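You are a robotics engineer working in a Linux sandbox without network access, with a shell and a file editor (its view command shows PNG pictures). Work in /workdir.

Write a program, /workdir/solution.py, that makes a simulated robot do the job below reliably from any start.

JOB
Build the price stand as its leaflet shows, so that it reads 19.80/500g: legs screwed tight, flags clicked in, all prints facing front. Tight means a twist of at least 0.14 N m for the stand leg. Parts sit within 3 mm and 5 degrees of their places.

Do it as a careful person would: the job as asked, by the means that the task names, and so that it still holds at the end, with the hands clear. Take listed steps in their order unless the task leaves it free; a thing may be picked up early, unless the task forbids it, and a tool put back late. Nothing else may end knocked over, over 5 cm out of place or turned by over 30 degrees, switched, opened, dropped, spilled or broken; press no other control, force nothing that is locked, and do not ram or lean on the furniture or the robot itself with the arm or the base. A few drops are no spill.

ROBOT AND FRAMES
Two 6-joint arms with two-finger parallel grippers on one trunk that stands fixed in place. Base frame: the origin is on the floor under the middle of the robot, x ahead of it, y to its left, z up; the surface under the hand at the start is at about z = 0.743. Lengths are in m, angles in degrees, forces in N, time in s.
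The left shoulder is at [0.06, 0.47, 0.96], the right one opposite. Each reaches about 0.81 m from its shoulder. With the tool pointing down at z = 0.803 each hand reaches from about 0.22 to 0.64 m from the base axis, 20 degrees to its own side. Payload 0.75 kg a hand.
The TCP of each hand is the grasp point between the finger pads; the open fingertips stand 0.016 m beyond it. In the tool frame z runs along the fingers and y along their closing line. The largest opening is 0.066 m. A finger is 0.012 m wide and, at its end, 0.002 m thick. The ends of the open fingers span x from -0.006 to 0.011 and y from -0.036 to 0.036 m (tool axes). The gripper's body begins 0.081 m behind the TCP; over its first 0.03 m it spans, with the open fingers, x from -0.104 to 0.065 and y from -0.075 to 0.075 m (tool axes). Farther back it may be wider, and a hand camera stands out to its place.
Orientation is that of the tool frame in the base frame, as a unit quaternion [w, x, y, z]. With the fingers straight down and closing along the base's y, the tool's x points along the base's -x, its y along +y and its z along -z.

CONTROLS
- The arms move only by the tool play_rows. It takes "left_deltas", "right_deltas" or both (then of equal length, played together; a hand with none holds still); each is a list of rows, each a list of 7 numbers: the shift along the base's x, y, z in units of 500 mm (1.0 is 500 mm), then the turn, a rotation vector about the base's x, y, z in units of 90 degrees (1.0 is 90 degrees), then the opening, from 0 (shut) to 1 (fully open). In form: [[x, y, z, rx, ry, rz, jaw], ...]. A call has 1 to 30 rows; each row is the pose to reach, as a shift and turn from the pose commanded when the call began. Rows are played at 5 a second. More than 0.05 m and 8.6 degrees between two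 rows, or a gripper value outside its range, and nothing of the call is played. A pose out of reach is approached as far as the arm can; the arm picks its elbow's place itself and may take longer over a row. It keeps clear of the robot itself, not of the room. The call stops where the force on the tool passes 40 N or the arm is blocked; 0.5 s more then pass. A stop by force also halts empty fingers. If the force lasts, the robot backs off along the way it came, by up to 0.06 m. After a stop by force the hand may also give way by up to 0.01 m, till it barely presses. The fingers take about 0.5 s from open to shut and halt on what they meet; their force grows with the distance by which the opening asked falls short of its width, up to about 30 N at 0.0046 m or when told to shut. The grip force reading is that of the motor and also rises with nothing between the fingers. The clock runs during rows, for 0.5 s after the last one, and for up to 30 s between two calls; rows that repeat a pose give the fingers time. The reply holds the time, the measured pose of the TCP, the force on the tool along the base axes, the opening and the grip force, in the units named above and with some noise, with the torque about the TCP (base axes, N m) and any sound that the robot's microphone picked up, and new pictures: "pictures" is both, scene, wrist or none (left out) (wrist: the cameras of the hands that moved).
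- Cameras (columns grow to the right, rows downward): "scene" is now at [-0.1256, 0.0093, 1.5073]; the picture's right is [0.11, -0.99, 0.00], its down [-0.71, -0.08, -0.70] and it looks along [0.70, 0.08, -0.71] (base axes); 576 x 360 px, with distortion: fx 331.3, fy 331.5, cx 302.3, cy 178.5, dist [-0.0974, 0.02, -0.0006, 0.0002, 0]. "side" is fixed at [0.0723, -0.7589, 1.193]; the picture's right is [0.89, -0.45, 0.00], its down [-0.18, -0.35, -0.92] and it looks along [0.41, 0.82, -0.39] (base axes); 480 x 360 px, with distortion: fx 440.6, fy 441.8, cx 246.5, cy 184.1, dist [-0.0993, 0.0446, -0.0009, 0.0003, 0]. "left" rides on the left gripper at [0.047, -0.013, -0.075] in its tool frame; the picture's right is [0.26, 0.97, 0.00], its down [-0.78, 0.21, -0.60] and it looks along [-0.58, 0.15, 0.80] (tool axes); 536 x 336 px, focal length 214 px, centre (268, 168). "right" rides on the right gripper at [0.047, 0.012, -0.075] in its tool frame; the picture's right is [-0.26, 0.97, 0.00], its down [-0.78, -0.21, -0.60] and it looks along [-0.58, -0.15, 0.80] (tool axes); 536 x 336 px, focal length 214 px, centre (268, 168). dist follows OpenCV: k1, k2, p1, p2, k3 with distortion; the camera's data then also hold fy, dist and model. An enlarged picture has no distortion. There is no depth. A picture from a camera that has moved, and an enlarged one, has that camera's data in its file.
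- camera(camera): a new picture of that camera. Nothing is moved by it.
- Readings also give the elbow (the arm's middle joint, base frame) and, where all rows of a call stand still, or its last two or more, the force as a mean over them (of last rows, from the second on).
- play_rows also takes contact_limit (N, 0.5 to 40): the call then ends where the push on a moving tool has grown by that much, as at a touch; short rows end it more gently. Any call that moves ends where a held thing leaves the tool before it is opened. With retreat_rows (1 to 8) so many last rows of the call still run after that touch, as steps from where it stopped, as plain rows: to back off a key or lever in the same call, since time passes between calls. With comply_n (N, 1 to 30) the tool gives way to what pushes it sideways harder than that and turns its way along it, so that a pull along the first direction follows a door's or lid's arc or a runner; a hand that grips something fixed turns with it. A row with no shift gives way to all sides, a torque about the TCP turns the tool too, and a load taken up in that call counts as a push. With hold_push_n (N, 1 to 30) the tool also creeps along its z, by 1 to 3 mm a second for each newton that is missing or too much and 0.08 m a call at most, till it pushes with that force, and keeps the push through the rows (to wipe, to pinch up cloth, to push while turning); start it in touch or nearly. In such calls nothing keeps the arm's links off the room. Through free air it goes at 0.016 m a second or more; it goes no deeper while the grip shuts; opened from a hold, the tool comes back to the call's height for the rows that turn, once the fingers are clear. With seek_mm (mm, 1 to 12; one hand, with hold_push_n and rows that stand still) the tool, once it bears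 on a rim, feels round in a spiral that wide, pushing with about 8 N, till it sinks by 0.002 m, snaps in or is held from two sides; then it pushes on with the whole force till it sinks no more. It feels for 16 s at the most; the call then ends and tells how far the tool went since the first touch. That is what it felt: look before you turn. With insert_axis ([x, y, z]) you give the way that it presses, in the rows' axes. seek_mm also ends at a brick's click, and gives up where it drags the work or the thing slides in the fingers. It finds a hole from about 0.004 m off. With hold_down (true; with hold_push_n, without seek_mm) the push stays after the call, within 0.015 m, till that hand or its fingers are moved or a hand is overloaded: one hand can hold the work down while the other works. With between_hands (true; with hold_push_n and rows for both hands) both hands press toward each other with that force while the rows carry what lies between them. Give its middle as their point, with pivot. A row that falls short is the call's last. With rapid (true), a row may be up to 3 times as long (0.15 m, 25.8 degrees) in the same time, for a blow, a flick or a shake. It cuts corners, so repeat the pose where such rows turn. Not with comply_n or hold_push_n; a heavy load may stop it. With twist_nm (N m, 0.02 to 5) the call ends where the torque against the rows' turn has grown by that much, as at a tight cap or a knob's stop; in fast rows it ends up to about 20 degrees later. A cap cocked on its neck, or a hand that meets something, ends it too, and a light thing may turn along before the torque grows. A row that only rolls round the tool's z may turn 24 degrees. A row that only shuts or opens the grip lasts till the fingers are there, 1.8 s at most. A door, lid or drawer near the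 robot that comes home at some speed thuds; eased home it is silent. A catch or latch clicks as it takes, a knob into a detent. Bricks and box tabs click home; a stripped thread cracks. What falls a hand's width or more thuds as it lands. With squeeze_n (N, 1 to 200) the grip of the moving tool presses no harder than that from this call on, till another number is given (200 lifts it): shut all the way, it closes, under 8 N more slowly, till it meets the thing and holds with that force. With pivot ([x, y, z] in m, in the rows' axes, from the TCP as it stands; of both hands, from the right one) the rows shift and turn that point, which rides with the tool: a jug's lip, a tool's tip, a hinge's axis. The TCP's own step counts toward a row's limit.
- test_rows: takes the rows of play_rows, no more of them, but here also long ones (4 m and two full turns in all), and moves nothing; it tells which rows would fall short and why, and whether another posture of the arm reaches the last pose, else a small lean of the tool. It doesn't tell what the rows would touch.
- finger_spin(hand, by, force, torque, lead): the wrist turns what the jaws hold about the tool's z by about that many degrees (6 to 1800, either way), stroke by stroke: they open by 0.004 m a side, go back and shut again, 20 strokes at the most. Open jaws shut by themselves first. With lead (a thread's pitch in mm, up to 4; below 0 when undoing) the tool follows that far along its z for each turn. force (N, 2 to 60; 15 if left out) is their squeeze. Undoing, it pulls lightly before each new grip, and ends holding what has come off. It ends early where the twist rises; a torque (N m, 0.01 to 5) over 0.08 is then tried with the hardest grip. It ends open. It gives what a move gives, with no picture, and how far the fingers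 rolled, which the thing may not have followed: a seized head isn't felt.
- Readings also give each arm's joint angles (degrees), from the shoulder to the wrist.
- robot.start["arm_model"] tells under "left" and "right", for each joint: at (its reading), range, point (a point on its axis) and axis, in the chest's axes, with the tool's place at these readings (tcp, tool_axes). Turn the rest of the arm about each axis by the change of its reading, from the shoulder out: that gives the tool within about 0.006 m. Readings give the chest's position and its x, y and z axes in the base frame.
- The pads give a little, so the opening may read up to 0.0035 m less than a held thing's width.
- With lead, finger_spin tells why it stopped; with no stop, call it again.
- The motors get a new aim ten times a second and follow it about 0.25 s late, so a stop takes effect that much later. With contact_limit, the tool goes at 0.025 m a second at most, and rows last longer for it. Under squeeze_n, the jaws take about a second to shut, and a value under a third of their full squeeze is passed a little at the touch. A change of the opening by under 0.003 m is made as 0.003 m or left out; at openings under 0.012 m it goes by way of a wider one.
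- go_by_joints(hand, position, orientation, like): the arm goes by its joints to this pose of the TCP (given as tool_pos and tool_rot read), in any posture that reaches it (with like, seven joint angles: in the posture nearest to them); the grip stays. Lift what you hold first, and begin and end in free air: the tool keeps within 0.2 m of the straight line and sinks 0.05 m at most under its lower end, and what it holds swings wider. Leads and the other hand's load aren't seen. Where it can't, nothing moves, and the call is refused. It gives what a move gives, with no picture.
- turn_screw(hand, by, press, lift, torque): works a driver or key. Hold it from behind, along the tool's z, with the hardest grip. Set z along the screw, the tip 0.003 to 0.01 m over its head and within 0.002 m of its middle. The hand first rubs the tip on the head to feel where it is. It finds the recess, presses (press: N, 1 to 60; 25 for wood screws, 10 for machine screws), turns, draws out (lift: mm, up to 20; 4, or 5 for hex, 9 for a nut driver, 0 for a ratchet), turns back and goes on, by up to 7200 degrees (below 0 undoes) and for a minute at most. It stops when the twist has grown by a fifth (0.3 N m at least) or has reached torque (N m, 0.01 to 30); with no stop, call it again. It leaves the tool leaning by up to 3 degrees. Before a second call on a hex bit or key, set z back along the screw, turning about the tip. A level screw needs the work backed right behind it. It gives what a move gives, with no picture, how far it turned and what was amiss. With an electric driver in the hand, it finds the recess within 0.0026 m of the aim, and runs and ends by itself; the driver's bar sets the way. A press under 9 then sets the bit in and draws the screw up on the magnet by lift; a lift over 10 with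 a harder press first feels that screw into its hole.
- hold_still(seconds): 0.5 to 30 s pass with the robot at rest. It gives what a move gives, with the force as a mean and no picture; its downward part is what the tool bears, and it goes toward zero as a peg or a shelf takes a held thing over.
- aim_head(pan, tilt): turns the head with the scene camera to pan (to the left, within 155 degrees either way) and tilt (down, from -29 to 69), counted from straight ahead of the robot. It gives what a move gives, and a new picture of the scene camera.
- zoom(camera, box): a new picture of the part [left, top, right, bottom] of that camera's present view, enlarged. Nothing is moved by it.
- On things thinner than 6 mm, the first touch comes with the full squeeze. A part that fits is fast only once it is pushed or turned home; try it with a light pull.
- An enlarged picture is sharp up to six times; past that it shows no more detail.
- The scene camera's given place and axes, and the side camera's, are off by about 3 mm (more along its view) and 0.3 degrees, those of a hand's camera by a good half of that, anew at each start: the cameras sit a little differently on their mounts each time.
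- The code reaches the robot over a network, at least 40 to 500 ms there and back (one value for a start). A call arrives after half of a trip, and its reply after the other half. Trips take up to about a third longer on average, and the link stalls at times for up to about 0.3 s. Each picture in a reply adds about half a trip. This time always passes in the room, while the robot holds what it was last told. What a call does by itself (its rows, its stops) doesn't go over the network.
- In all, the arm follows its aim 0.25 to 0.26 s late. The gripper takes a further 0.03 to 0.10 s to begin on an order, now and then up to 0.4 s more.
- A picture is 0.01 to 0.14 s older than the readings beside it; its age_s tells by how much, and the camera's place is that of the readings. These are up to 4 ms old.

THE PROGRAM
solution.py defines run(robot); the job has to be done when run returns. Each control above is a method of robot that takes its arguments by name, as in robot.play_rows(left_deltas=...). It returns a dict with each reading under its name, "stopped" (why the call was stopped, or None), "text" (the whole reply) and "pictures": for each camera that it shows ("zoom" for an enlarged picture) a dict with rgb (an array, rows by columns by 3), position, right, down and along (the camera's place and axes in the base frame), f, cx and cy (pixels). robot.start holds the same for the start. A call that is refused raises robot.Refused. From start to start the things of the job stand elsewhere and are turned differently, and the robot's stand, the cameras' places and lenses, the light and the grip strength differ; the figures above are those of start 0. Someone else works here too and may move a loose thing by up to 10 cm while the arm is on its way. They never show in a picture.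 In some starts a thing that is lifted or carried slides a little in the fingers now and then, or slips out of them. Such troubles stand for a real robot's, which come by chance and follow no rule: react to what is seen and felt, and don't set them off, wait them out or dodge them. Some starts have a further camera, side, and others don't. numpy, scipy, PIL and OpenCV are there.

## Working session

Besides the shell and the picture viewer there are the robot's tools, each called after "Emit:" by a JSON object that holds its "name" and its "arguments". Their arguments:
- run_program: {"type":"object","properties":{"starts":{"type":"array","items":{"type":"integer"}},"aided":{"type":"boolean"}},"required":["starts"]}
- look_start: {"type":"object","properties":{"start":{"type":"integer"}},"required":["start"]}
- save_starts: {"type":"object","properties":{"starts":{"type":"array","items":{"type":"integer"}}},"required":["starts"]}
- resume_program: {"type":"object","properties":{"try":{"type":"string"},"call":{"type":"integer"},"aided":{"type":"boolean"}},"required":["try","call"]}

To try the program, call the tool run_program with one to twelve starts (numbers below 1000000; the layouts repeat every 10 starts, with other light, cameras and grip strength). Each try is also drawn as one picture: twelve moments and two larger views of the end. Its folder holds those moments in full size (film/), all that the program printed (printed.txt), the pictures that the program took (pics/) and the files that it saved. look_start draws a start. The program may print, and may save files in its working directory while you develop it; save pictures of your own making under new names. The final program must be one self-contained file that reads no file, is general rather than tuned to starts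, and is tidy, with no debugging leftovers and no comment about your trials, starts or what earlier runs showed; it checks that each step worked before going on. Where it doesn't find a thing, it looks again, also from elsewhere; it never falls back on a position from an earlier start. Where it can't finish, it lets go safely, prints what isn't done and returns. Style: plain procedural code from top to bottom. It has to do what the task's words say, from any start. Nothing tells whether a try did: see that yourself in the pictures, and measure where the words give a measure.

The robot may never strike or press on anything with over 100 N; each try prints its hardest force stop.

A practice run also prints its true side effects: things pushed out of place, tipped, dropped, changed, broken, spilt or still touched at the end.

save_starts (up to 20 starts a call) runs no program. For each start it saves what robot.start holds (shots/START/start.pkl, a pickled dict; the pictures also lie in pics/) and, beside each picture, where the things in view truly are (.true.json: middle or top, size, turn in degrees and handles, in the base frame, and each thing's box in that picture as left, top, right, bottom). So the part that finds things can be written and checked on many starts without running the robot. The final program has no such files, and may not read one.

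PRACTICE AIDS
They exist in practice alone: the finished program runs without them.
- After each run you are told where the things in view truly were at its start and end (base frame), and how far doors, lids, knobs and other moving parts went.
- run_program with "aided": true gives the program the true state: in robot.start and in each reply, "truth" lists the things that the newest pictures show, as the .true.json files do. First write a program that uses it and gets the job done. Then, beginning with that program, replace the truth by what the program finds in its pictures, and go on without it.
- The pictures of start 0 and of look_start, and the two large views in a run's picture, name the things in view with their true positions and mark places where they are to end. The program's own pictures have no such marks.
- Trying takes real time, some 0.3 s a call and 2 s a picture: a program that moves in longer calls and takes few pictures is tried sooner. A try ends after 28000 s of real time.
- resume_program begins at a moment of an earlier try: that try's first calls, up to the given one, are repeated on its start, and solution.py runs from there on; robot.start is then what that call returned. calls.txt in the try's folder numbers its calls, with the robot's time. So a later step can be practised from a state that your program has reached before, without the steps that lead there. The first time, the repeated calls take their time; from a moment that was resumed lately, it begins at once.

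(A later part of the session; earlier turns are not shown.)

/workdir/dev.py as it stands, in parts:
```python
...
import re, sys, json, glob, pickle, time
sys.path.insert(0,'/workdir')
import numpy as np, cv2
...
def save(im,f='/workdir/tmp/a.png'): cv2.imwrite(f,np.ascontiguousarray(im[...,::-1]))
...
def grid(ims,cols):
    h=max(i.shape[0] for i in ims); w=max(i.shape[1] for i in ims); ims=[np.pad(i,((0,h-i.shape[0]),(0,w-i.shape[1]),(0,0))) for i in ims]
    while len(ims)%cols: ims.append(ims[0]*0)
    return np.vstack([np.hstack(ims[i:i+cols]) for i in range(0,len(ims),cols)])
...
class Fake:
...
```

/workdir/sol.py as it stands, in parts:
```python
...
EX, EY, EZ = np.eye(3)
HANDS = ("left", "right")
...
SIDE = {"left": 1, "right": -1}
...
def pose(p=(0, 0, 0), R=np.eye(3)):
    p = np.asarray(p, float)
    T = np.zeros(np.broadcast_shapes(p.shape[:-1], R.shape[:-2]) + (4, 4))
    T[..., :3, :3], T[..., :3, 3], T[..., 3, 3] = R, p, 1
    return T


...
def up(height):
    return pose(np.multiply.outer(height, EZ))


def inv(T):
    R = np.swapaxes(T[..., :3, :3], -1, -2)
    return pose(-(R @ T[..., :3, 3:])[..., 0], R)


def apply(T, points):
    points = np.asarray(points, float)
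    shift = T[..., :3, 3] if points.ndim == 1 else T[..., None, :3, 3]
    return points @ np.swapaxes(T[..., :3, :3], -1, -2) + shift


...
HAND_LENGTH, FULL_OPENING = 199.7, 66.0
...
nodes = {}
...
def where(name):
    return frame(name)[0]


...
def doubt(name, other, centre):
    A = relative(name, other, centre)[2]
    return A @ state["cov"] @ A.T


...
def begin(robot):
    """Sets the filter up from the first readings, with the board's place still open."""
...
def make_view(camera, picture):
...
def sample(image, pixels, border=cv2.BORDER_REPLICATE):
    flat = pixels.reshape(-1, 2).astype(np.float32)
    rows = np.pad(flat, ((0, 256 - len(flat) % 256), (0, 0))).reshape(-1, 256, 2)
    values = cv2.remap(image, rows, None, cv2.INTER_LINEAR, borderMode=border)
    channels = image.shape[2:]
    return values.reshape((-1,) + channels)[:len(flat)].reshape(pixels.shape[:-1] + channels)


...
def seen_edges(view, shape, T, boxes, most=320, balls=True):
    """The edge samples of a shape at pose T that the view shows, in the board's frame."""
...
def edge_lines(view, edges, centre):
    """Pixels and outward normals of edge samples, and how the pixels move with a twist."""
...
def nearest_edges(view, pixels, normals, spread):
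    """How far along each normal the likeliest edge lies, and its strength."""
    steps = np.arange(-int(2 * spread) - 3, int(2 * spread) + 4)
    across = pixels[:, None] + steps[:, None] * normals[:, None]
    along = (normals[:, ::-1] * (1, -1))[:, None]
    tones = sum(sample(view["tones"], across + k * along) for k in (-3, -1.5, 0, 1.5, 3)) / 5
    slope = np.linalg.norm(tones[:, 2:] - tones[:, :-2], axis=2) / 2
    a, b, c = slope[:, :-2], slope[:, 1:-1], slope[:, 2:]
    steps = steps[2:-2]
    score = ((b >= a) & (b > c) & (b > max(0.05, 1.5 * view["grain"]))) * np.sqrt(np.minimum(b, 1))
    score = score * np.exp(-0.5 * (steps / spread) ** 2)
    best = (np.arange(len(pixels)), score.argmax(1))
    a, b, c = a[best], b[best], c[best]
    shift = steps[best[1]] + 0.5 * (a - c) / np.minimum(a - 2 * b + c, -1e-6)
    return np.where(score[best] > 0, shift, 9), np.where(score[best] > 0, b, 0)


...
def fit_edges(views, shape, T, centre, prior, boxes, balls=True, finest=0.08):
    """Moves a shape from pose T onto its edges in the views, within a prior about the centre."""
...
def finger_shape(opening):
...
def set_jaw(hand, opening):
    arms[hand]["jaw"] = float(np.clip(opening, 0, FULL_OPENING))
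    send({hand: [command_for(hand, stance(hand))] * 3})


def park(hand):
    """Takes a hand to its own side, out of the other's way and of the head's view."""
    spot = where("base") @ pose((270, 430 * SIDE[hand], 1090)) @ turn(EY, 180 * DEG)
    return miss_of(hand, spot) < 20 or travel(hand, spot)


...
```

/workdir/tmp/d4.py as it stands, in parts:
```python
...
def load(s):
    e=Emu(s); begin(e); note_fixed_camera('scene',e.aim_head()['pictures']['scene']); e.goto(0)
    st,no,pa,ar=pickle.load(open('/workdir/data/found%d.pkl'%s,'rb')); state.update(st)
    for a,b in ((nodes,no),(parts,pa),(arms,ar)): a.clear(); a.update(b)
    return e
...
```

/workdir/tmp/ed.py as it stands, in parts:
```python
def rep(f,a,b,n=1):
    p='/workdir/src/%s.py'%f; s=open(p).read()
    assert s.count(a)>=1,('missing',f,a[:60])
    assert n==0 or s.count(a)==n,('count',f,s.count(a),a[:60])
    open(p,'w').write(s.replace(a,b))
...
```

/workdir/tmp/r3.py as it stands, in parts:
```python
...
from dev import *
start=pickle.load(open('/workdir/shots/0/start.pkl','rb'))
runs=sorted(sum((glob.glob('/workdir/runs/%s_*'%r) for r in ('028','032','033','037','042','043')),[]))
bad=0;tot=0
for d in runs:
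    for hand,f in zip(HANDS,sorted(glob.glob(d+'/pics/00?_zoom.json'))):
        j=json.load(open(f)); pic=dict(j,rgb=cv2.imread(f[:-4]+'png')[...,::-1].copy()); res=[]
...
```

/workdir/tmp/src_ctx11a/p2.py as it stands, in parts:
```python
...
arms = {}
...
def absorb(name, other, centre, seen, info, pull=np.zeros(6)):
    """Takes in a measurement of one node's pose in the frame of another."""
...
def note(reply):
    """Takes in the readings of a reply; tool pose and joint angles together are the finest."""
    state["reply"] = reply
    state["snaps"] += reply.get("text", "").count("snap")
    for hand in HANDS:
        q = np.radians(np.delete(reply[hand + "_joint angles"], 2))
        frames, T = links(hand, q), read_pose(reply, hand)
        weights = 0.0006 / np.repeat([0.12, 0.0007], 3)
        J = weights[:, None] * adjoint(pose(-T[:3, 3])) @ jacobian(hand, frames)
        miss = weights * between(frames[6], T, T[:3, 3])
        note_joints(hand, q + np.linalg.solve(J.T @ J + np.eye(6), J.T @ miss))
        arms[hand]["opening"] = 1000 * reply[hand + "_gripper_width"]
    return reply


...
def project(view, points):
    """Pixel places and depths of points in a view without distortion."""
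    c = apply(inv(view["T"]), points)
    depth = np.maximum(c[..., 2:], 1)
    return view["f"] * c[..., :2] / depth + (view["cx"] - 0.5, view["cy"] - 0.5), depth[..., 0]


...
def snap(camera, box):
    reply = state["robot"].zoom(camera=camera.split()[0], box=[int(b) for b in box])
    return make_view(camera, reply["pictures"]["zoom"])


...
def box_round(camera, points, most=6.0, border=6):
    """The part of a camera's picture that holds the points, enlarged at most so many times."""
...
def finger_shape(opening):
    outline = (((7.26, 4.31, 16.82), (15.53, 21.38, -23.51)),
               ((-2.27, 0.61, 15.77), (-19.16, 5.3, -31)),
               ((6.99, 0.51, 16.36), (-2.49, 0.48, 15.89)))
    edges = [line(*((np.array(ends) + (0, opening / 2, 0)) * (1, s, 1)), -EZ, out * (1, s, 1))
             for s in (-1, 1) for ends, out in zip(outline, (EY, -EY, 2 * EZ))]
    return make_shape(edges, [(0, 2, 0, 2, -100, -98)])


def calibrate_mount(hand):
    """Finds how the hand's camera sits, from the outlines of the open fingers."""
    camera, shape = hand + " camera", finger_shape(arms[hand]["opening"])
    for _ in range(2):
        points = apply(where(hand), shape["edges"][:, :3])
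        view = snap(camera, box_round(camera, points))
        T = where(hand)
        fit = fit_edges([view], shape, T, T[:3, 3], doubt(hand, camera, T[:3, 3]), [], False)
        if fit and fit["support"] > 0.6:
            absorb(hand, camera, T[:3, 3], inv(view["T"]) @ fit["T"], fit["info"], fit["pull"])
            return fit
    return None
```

```bash
cd /workdir && cat > tmp/r4.py <<'E'
import sys; sys.path.insert(0,'/workdir')
from dev import *
start=pickle.load(open('/workdir/shots/0/start.pkl','rb'))
runs=sorted(sum((glob.glob('/workdir/runs/%s_*'%r) for r in ('024','025','026','027','028','032','033','037','042','043')),[]))
def contrast(view,shape,T):
    pixels,normals,_=edge_lines(view,seen_edges(view,shape,T,[],balls=False),T[:3,3])
    outside,inside=(sample(view['tones'],pixels+k*normals).mean(1) for k in (3,-3))
    return np.clip(outside-inside,-1,1.5).mean()
rows=[]; B=[]
for d in runs:
    for hand,f in zip(HANDS,sorted(glob.glob(d+'/pics/00?_zoom.json'))):
        j=json.load(open(f)); pic=dict(j,rgb=cv2.imread(f[:-4]+'png')[...,::-1].copy()); res=[]
        begin(Fake(start)); cam=hand+' camera'; view=make_view(cam,pic); T=where(hand); shape=finger_shape(66.1)
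        for s in np.arange(-3,9,1.0):
            fit=fit_edges([view],shape,T@up(s),T[:3,3],doubt(hand,cam,T[:3,3]),[],False)
            res.append(np.r_[(inv(fit['T'])@view['T'])[:3,3],fit['support'],contrast(view,shape,fit['T'])])
        res=np.array(res); best=res[(res[:,3]+res[:,4]).argmax()]; off=np.linalg.norm(res[:,:3]-best[:3],axis=1)>1
        B.append(best*(1,SIDE[hand],1,1,1))
        if off.any():
            o=res[off]; o=o[(o[:,3]+o[:,4]).argmax()]; rows.append(np.r_[best,off.sum(),o]); 
            if off.sum()>3 or o[3]>0.9: print(d[-12:],hand,rows[-1])
B=np.array(B); print(len(B),B.mean(0),B.std(0),B.min(0),B.max(0)); rows=np.array(rows); print('least lead',(rows[:,3]-rows[:,9]).min(),(rows[:,4]-rows[:,10]).min(), 'most off',rows[:,5].max())
E
time ./py tmp/r4.py
```

```text
024_start113 right [ 44.34  10.68 -71.38   0.69   0.55  11.    47.14  13.48 -78.34   0.99   0.23]
024_start116 right [ 46.22  10.31 -71.41   0.93   0.3   11.    48.34  14.32 -78.97   0.99   0.22]
025_start127 left [ 45.81  -9.46 -70.5    0.9    0.37  11.    47.91 -13.51 -78.28   0.98   0.18]
025_start129 left [ 45.04  -9.   -72.08   0.92   0.37  10.    47.28 -13.11 -80.1    0.98   0.18]
026_start130 left [ 50.27 -14.16 -79.94   0.99   0.67   2.    48.09 -10.15 -72.37   0.95   0.34]
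026_start131 right [ 45.31   9.1  -70.54   0.92   0.33  11.    47.47  13.03 -78.36   0.98   0.23]
026_start133 left [ 46.99  -7.72 -70.63   0.93   0.37  11.    49.41 -11.94 -78.91   1.     0.15]
026_start136 left [ 44.57  -6.75 -71.17   0.94   0.37  11.    47.09 -10.96 -79.82   0.99   0.13]
027_start142 right [ 49.44  10.49 -74.55   0.94   0.76   8.    49.22  10.   -73.7    0.95   0.75]
028_start145 left [ 44.47 -10.78 -71.53   0.9    0.34  11.    46.45 -14.86 -79.03   0.98   0.22]
028_start149 left [ 45.92 -11.12 -70.81   0.79   0.5   11.    48.78 -13.42 -77.32   0.94   0.29]
032_start147 left [ 46.24 -11.04 -71.76   0.66   0.65  10.    49.17 -13.52 -78.27   0.99   0.1 ]
032_start147 right [ 50.71  15.08 -78.94   0.99   0.76   2.    48.83  11.67 -72.37   0.91   0.76]
032_start152 left [ 45.95 -10.82 -71.24   0.91   0.36  11.    48.04 -14.88 -78.7    0.99   0.17]
033_start163 right [ 46.63  11.27 -73.     0.93   0.34   8.    48.67  15.25 -80.42   0.99   0.19]
033_start165 left [ 46.2  -10.77 -71.62   0.91   0.34  11.    48.22 -14.86 -79.14   0.99   0.21]
033_start169 left [ 47.48  -8.34 -71.08   0.91   0.36   9.    49.77 -12.45 -78.97   0.99   0.21]
033_start178 left [ 44.67  -8.6  -71.87   0.92   0.37  11.    46.97 -12.72 -80.19   0.99   0.3 ]
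042_start203 left [ 46.58 -10.95 -72.89   0.91   0.34   8.    48.64 -14.96 -80.42   0.99   0.18]
042_start205 left [ 46.25  -8.07 -71.94   0.92   0.34  10.    48.58 -12.27 -80.03   0.99   0.24]
043_start209 right [ 46.59   9.79 -71.52   0.91   0.36  10.    48.85  13.96 -79.49   0.98   0.1 ]
043_start218 right [ 48.87  13.95 -78.3    0.99   0.27   1.    46.63   9.8  -70.55   0.92   0.34]
043_start219 left [ 46.6  -11.88 -74.34   0.81   0.58   9.    47.23 -10.34 -73.01   0.91   0.35]
043_start219 right [ 46.51  10.1  -74.87   0.72   0.54  10.    47.06   8.71 -73.74   0.92   0.32]
158 [ 47.24 -12.45 -76.1    0.97   0.3 ] [1.39 1.48 2.15 0.05 0.17] [ 44.31 -15.08 -81.1    0.66   0.07] [ 50.71  -6.75 -70.5    1.     0.84]
least lead -0.32517462413105636 -0.22195762395858765 most off 11.0
real	1m3.706s
user	1m7.062s
sys	0m2.504s
```

```bash
cd /workdir && cat > tmp/r5.py <<'E'
import sys; sys.path.insert(0,'/workdir')
from dev import *
start=pickle.load(open('/workdir/shots/0/start.pkl','rb'))
ims=[]
for d,hand,ps in (('043_start219','left',[(47.24,-10.33,-73.08),(49.4,-14.3,-80.6)]),('033_start163','right',[(46.63,11.27,-73),(48.67,15.25,-80.42)])):
    f=sorted(glob.glob('/workdir/runs/'+d+'/pics/00?_zoom.json'))[HANDS.index(hand)]
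    j=json.load(open(f)); pic=dict(j,rgb=cv2.imread(f[:-4]+'png')[...,::-1].copy())
    for p in ps:
        begin(Fake(start)); cam=hand+' camera'; nodes[cam]['T'][:3,3]=p; view=make_view(cam,pic); T=where(hand); shape=finger_shape(66.1)
        fit=fit_edges([view],shape,T,T[:3,3],0.05*doubt(hand,cam,T[:3,3]),[],False); print((inv(fit['T'])@view['T'])[:3,3],fit['support'],fit['count'])
        e=seen_edges(view,shape,fit['T'],[],balls=False); px,nr,_=edge_lines(view,e,T[:3,3]); r,st=nearest_edges(view,px,nr,1.2)
        print('strength',np.minimum(st,1).mean(),np.minimum(st,2).mean(),st.mean())
        im=cv2.resize((255*(view['rgb']/255.)**0.5).astype(np.uint8),None,fx=1.4,fy=1.4)
        for q,n,a in zip(px,nr,r):
            cv2.circle(im,np.int32((q+.5)*1.4).tolist(),1,(0,255,0) if abs(a)<1.2 else (255,0,255),-1); cv2.circle(im,np.int32((q+4*n+.5)*1.4).tolist(),0,(255,0,0),-1)
        ims.append(im)
save(grid(ims,2))
E
./py tmp/r5.py
```

```text
[ 46.68 -11.59 -73.87] 0.7305551541214007 196
strength 0.7789483 1.2895019 1.8899636
[ 49.41 -14.43 -80.71] 0.9690721649484536 194
strength 0.93010336 1.6554993 2.4031827
[ 45.95  12.46 -73.9 ] 0.713465495459628 195
strength 0.7671432 1.3645264 2.6111803
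[ 48.62  15.28 -80.6 ] 0.9897435897435898 195
strength 0.93937016 1.6019375 2.9605734
```

View /workdir/tmp/a.png

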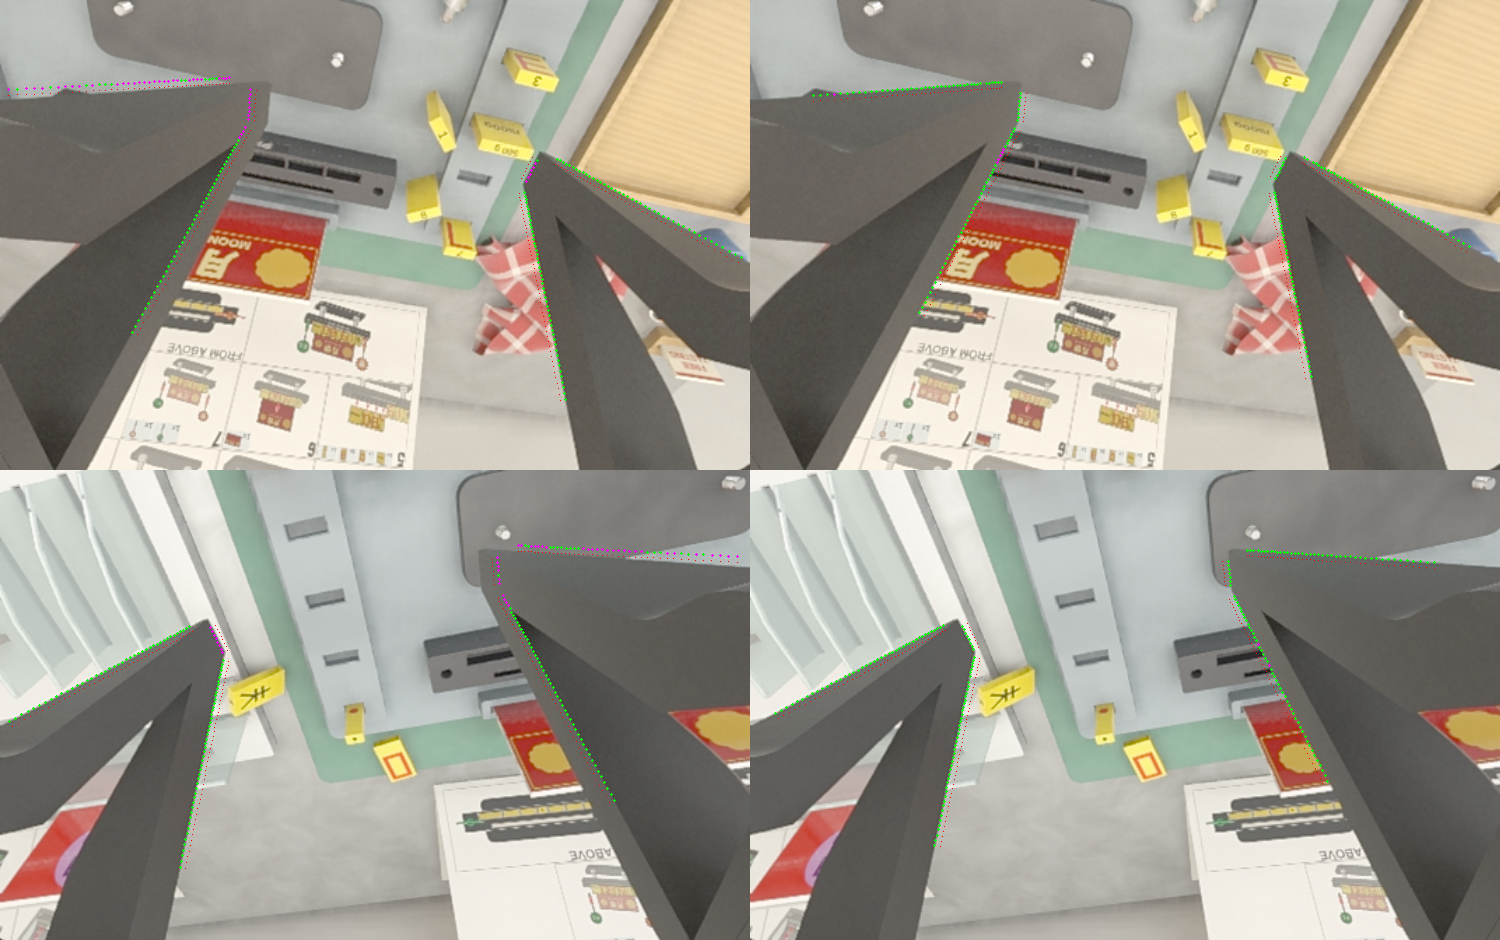

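```bash
cd /workdir && cp -r src tmp/src_ctx12a && cd tmp && python3 - <<'E'
from ed import rep
rep('p2','zip(outline, (EY, -EY, 2 * EZ))]','zip(outline, (EX, -EY, 2 * EZ))]')
s=open('../src/p2.py').read(); i=s.index('def calibrate_mount')
s=s[:i]+'''def calibrate_mount(hand):
    """Finds how the hand's camera sits, from the outlines of the open fingers. These are told
    from the edges within the fingers by being dark on their inner side and light on the outer."""
    camera, shape, T = hand + " camera", finger_shape(arms[hand]["opening"]), where(hand)
    view = snap(camera, box_round(camera, apply(T, shape["edges"][:, :3])))
    edges, centre = seen_edges(view, shape, T, [], 60, False), T[:3, 3]
    normals = edge_lines(view, edges, centre)[1]
    shifts = np.reshape(np.meshgrid(*[np.arange(-9, 9.1, 0.75)] * 3), (3, -1)).T
    pixels = project(view, edges[:, :3] + shifts[:, None])[0]
    outer, inner = (sample(view["tones"], pixels + k * normals).mean(2) for k in (2.5, -2.5))
    shift = shifts[np.clip(outer - inner, -1, 3).mean(1).argmax()]
    fit = fit_edges([view], shape, pose(shift) @ T, centre, doubt(hand, camera, centre) / 9, [],
                    False)
    if fit is None or fit["support"] < 0.85:
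        return False
    absorb(hand, camera, centre, inv(view["T"]) @ fit["T"], fit["info"], fit["pull"])
    return True
'''
open('../src/p2.py','w').write(s)
rep('p7','''    for hand in HANDS:
        set_jaw(hand, FULL_OPENING)
        calibrate_mount(hand)
    for hand in HANDS:
        park(hand)
''','''    for hand in HANDS:
        set_jaw(hand, FULL_OPENING)
        calibrated = calibrate_mount(hand)
        if park(hand) and not calibrated:
            calibrate_mount(hand)
    for hand in HANDS:
        park(hand)
''')
E
cd .. && cat > tmp/r6.py <<'E'
import sys; sys.path.insert(0,'/workdir')
from dev import *
start=pickle.load(open('/workdir/shots/0/start.pkl','rb'))
runs=sorted(sum((glob.glob('/workdir/runs/%s_*'%r) for r in ('020','024','025','026','027','028','032','033','037','042','043')),[]))
B=[]; F=[]; _f=sol.fit_edges
def fe(*a,**k):
    r=_f(*a,**k); F.append(r); return r
sol.fit_edges=fe; t=time.time()
for d in runs:
    for hand,f in zip(HANDS,sorted(glob.glob(d+'/pics/00?_zoom.json'))):
        j=json.load(open(f)); pic=dict(j,rgb=cv2.imread(f[:-4]+'png')[...,::-1].copy())
        begin(Fake(start)); cam=hand+' camera'; arms[hand]['opening']=66.1; sol.snap=lambda c,b: make_view(cam,pic)
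        ok=sol.calibrate_mount(hand); p=nodes[cam]['T'][:3,3]; B.append(np.r_[p*(1,SIDE[hand],1),F[-1]['support'],F[-1]['surprise']])
        fs=sorted(glob.glob(d+'/ov/*.pkl')); end=pickle.load(open(fs[-1],'rb'))[1][cam]['T'][:3,3] if fs else p*np.nan
        B[-1]=np.r_[B[-1],(end-p)*(1,SIDE[hand],1)]
        if not ok or F[-1]['support']<0.95 or np.linalg.norm(end-p)>1.5 or '219' in d: print(d[-12:],hand,ok,B[-1])
B=np.array(B); print(len(B),'%.2fs each'%((time.time()-t)/len(B))); print(np.nanmedian(B,0),np.nanstd(B,0),np.nanmin(B,0),np.nanmax(B,0),sep='\n')
E
./py tmp/r6.py
```

```text
028_start149 left True [ 48.65 -13.53 -77.08   0.95   0.29  -0.12   0.12   0.88]
028_start150 right False [ 47.3  -12.57 -74.94   0.77   0.34  -0.93   0.33  -2.65]
033_start163 right True [ 48.53 -15.19 -80.2    0.99   0.8    0.     1.64   2.98]
043_start210 left True [ 48.32 -12.94 -76.67   0.95   3.13    nan    nan    nan]
043_start219 left True [ 49.4  -14.39 -80.44   0.97   0.71    nan    nan    nan]
043_start219 right True [ 49.23 -12.67 -81.53   0.99   0.87    nan    nan    nan]
166 0.18s each
[ 47.32 -12.94 -76.87   0.98   1.29  -0.12   0.18   0.5 ]
[1.39 1.11 1.64 0.02 1.55 0.21 0.24 0.52]
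[ 44.24 -15.64 -81.53   0.77   0.15  -0.93  -0.29  -2.65]
[ 51.26 -10.28 -73.02   1.     8.48   0.37   1.64   2.98]
```

```bash
cd /workdir && cat > tmp/r7.py <<'E'
import sys; sys.path.insert(0,'/workdir')
from dev import *
start=pickle.load(open('/workdir/shots/0/start.pkl','rb'))
ims=[]; _f=sol.fit_edges
for d,hand in (('028_start150','right'),('028_start149','left')):
    f=sorted(glob.glob('/workdir/runs/'+d+'/pics/00?_zoom.json'))[HANDS.index(hand)]
    j=json.load(open(f)); pic=dict(j,rgb=cv2.imread(f[:-4]+'png')[...,::-1].copy())
    begin(Fake(start)); cam=hand+' camera'; arms[hand]['opening']=66.1; sol.snap=lambda c,b: make_view(cam,pic)
    def fe(views,shape,T,*a):
        r=_f(views,shape,T,*a); view=views[0]
        for P in (T,r['T']):
            print((inv(P)@view['T'])[:3,3])
            e=seen_edges(view,shape,P,[],balls=False); px,nr,_=edge_lines(view,e,T[:3,3]); rr,st=nearest_edges(view,px,nr,1.2)
            im=cv2.resize((255*(view['rgb']/255.)**0.5).astype(np.uint8),None,fx=1.4,fy=1.4)
            for q,n,a in zip(px,nr,rr):
                cv2.circle(im,np.int32((q+.5)*1.4).tolist(),1,(0,255,0) if abs(a)<1.2 else (255,0,255),-1); cv2.circle(im,np.int32((q+4*n+.5)*1.4).tolist(),0,(255,0,0),-1)
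            ims.append(im)
        return r
    sol.fit_edges=fe; sol.calibrate_mount(hand)
save(grid(ims,2))
E
./py tmp/r7.py
```

```text
[ 47.35  13.29 -81.69]
[ 47.42  13.51 -81.44]
[ 48.87 -13.27 -77.36]
[ 48.7  -13.54 -77.16]
```

View /workdir/tmp/a.png

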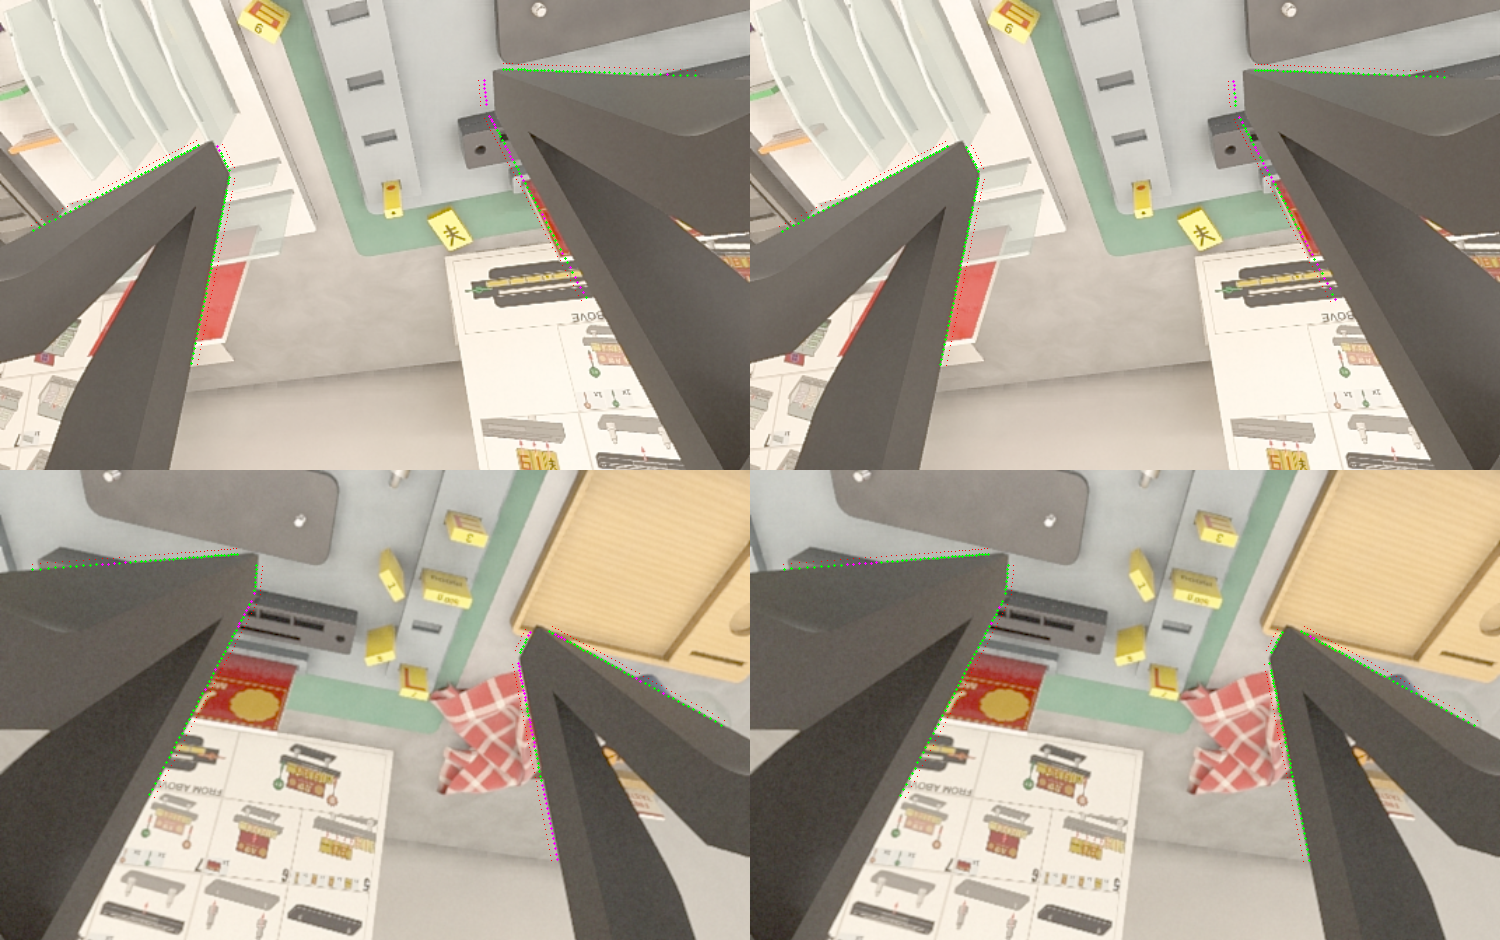

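```bash
cd /workdir; ls; cat build.sh; wc -l src/*.py; cat tmp/r6.py
```

```text
__pycache__
ba.py
build.sh
data
dev.py
emu.py
ex.py
fing.py
fing2.py
fitgeo.py
fric.py
grip.py
kcal.py
kcal2.py
kin.py
mont.py
pics
py
rect.py
runs
shots
sol.py
solution.py
src
start0
tmp
vis.py
#!/bin/bash
cd /workdir && cat src/p[0-9].py > sol.py
   362 src/p1.py
   625 src/p2.py
   286 src/p3.py
   197 src/p4.py
   437 src/p5.py
   529 src/p6.py
   258 src/p7.py
  2694 total
import sys; sys.path.insert(0,'/workdir')
from dev import *
start=pickle.load(open('/workdir/shots/0/start.pkl','rb'))
runs=sorted(sum((glob.glob('/workdir/runs/%s_*'%r) for r in ('020','024','025','026','027','028','032','033','037','042','043')),[]))
B=[]; F=[]; _f=sol.fit_edges
def fe(*a,**k):
    r=_f(*a,**k); F.append(r); return r
sol.fit_edges=fe; t=time.time()
for d in runs:
    for hand,f in zip(HANDS,sorted(glob.glob(d+'/pics/00?_zoom.json'))):
        j=json.load(open(f)); pic=dict(j,rgb=cv2.imread(f[:-4]+'png')[...,::-1].copy())
        begin(Fake(start)); cam=hand+' camera'; arms[hand]['opening']=66.1; sol.snap=lambda c,b: make_view(cam,pic)
        ok=sol.calibrate_mount(hand); p=nodes[cam]['T'][:3,3]; B.append(np.r_[p*(1,SIDE[hand],1),F[-1]['support'],F[-1]['surprise']])
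        fs=sorted(glob.glob(d+'/ov/*.pkl')); end=pickle.load(open(fs[-1],'rb'))[1][cam]['T'][:3,3] if fs else p*np.nan
        B[-1]=np.r_[B[-1],(end-p)*(1,SIDE[hand],1)]
        if not ok or F[-1]['support']<0.95 or np.linalg.norm(end-p)>1.5 or '219' in d: print(d[-12:],hand,ok,B[-1])
B=np.array(B); print(len(B),'%.2fs each'%((time.time()-t)/len(B))); print(np.nanmedian(B,0),np.nanstd(B,0),np.nanmin(B,0),np.nanmax(B,0),sep='\n')
```

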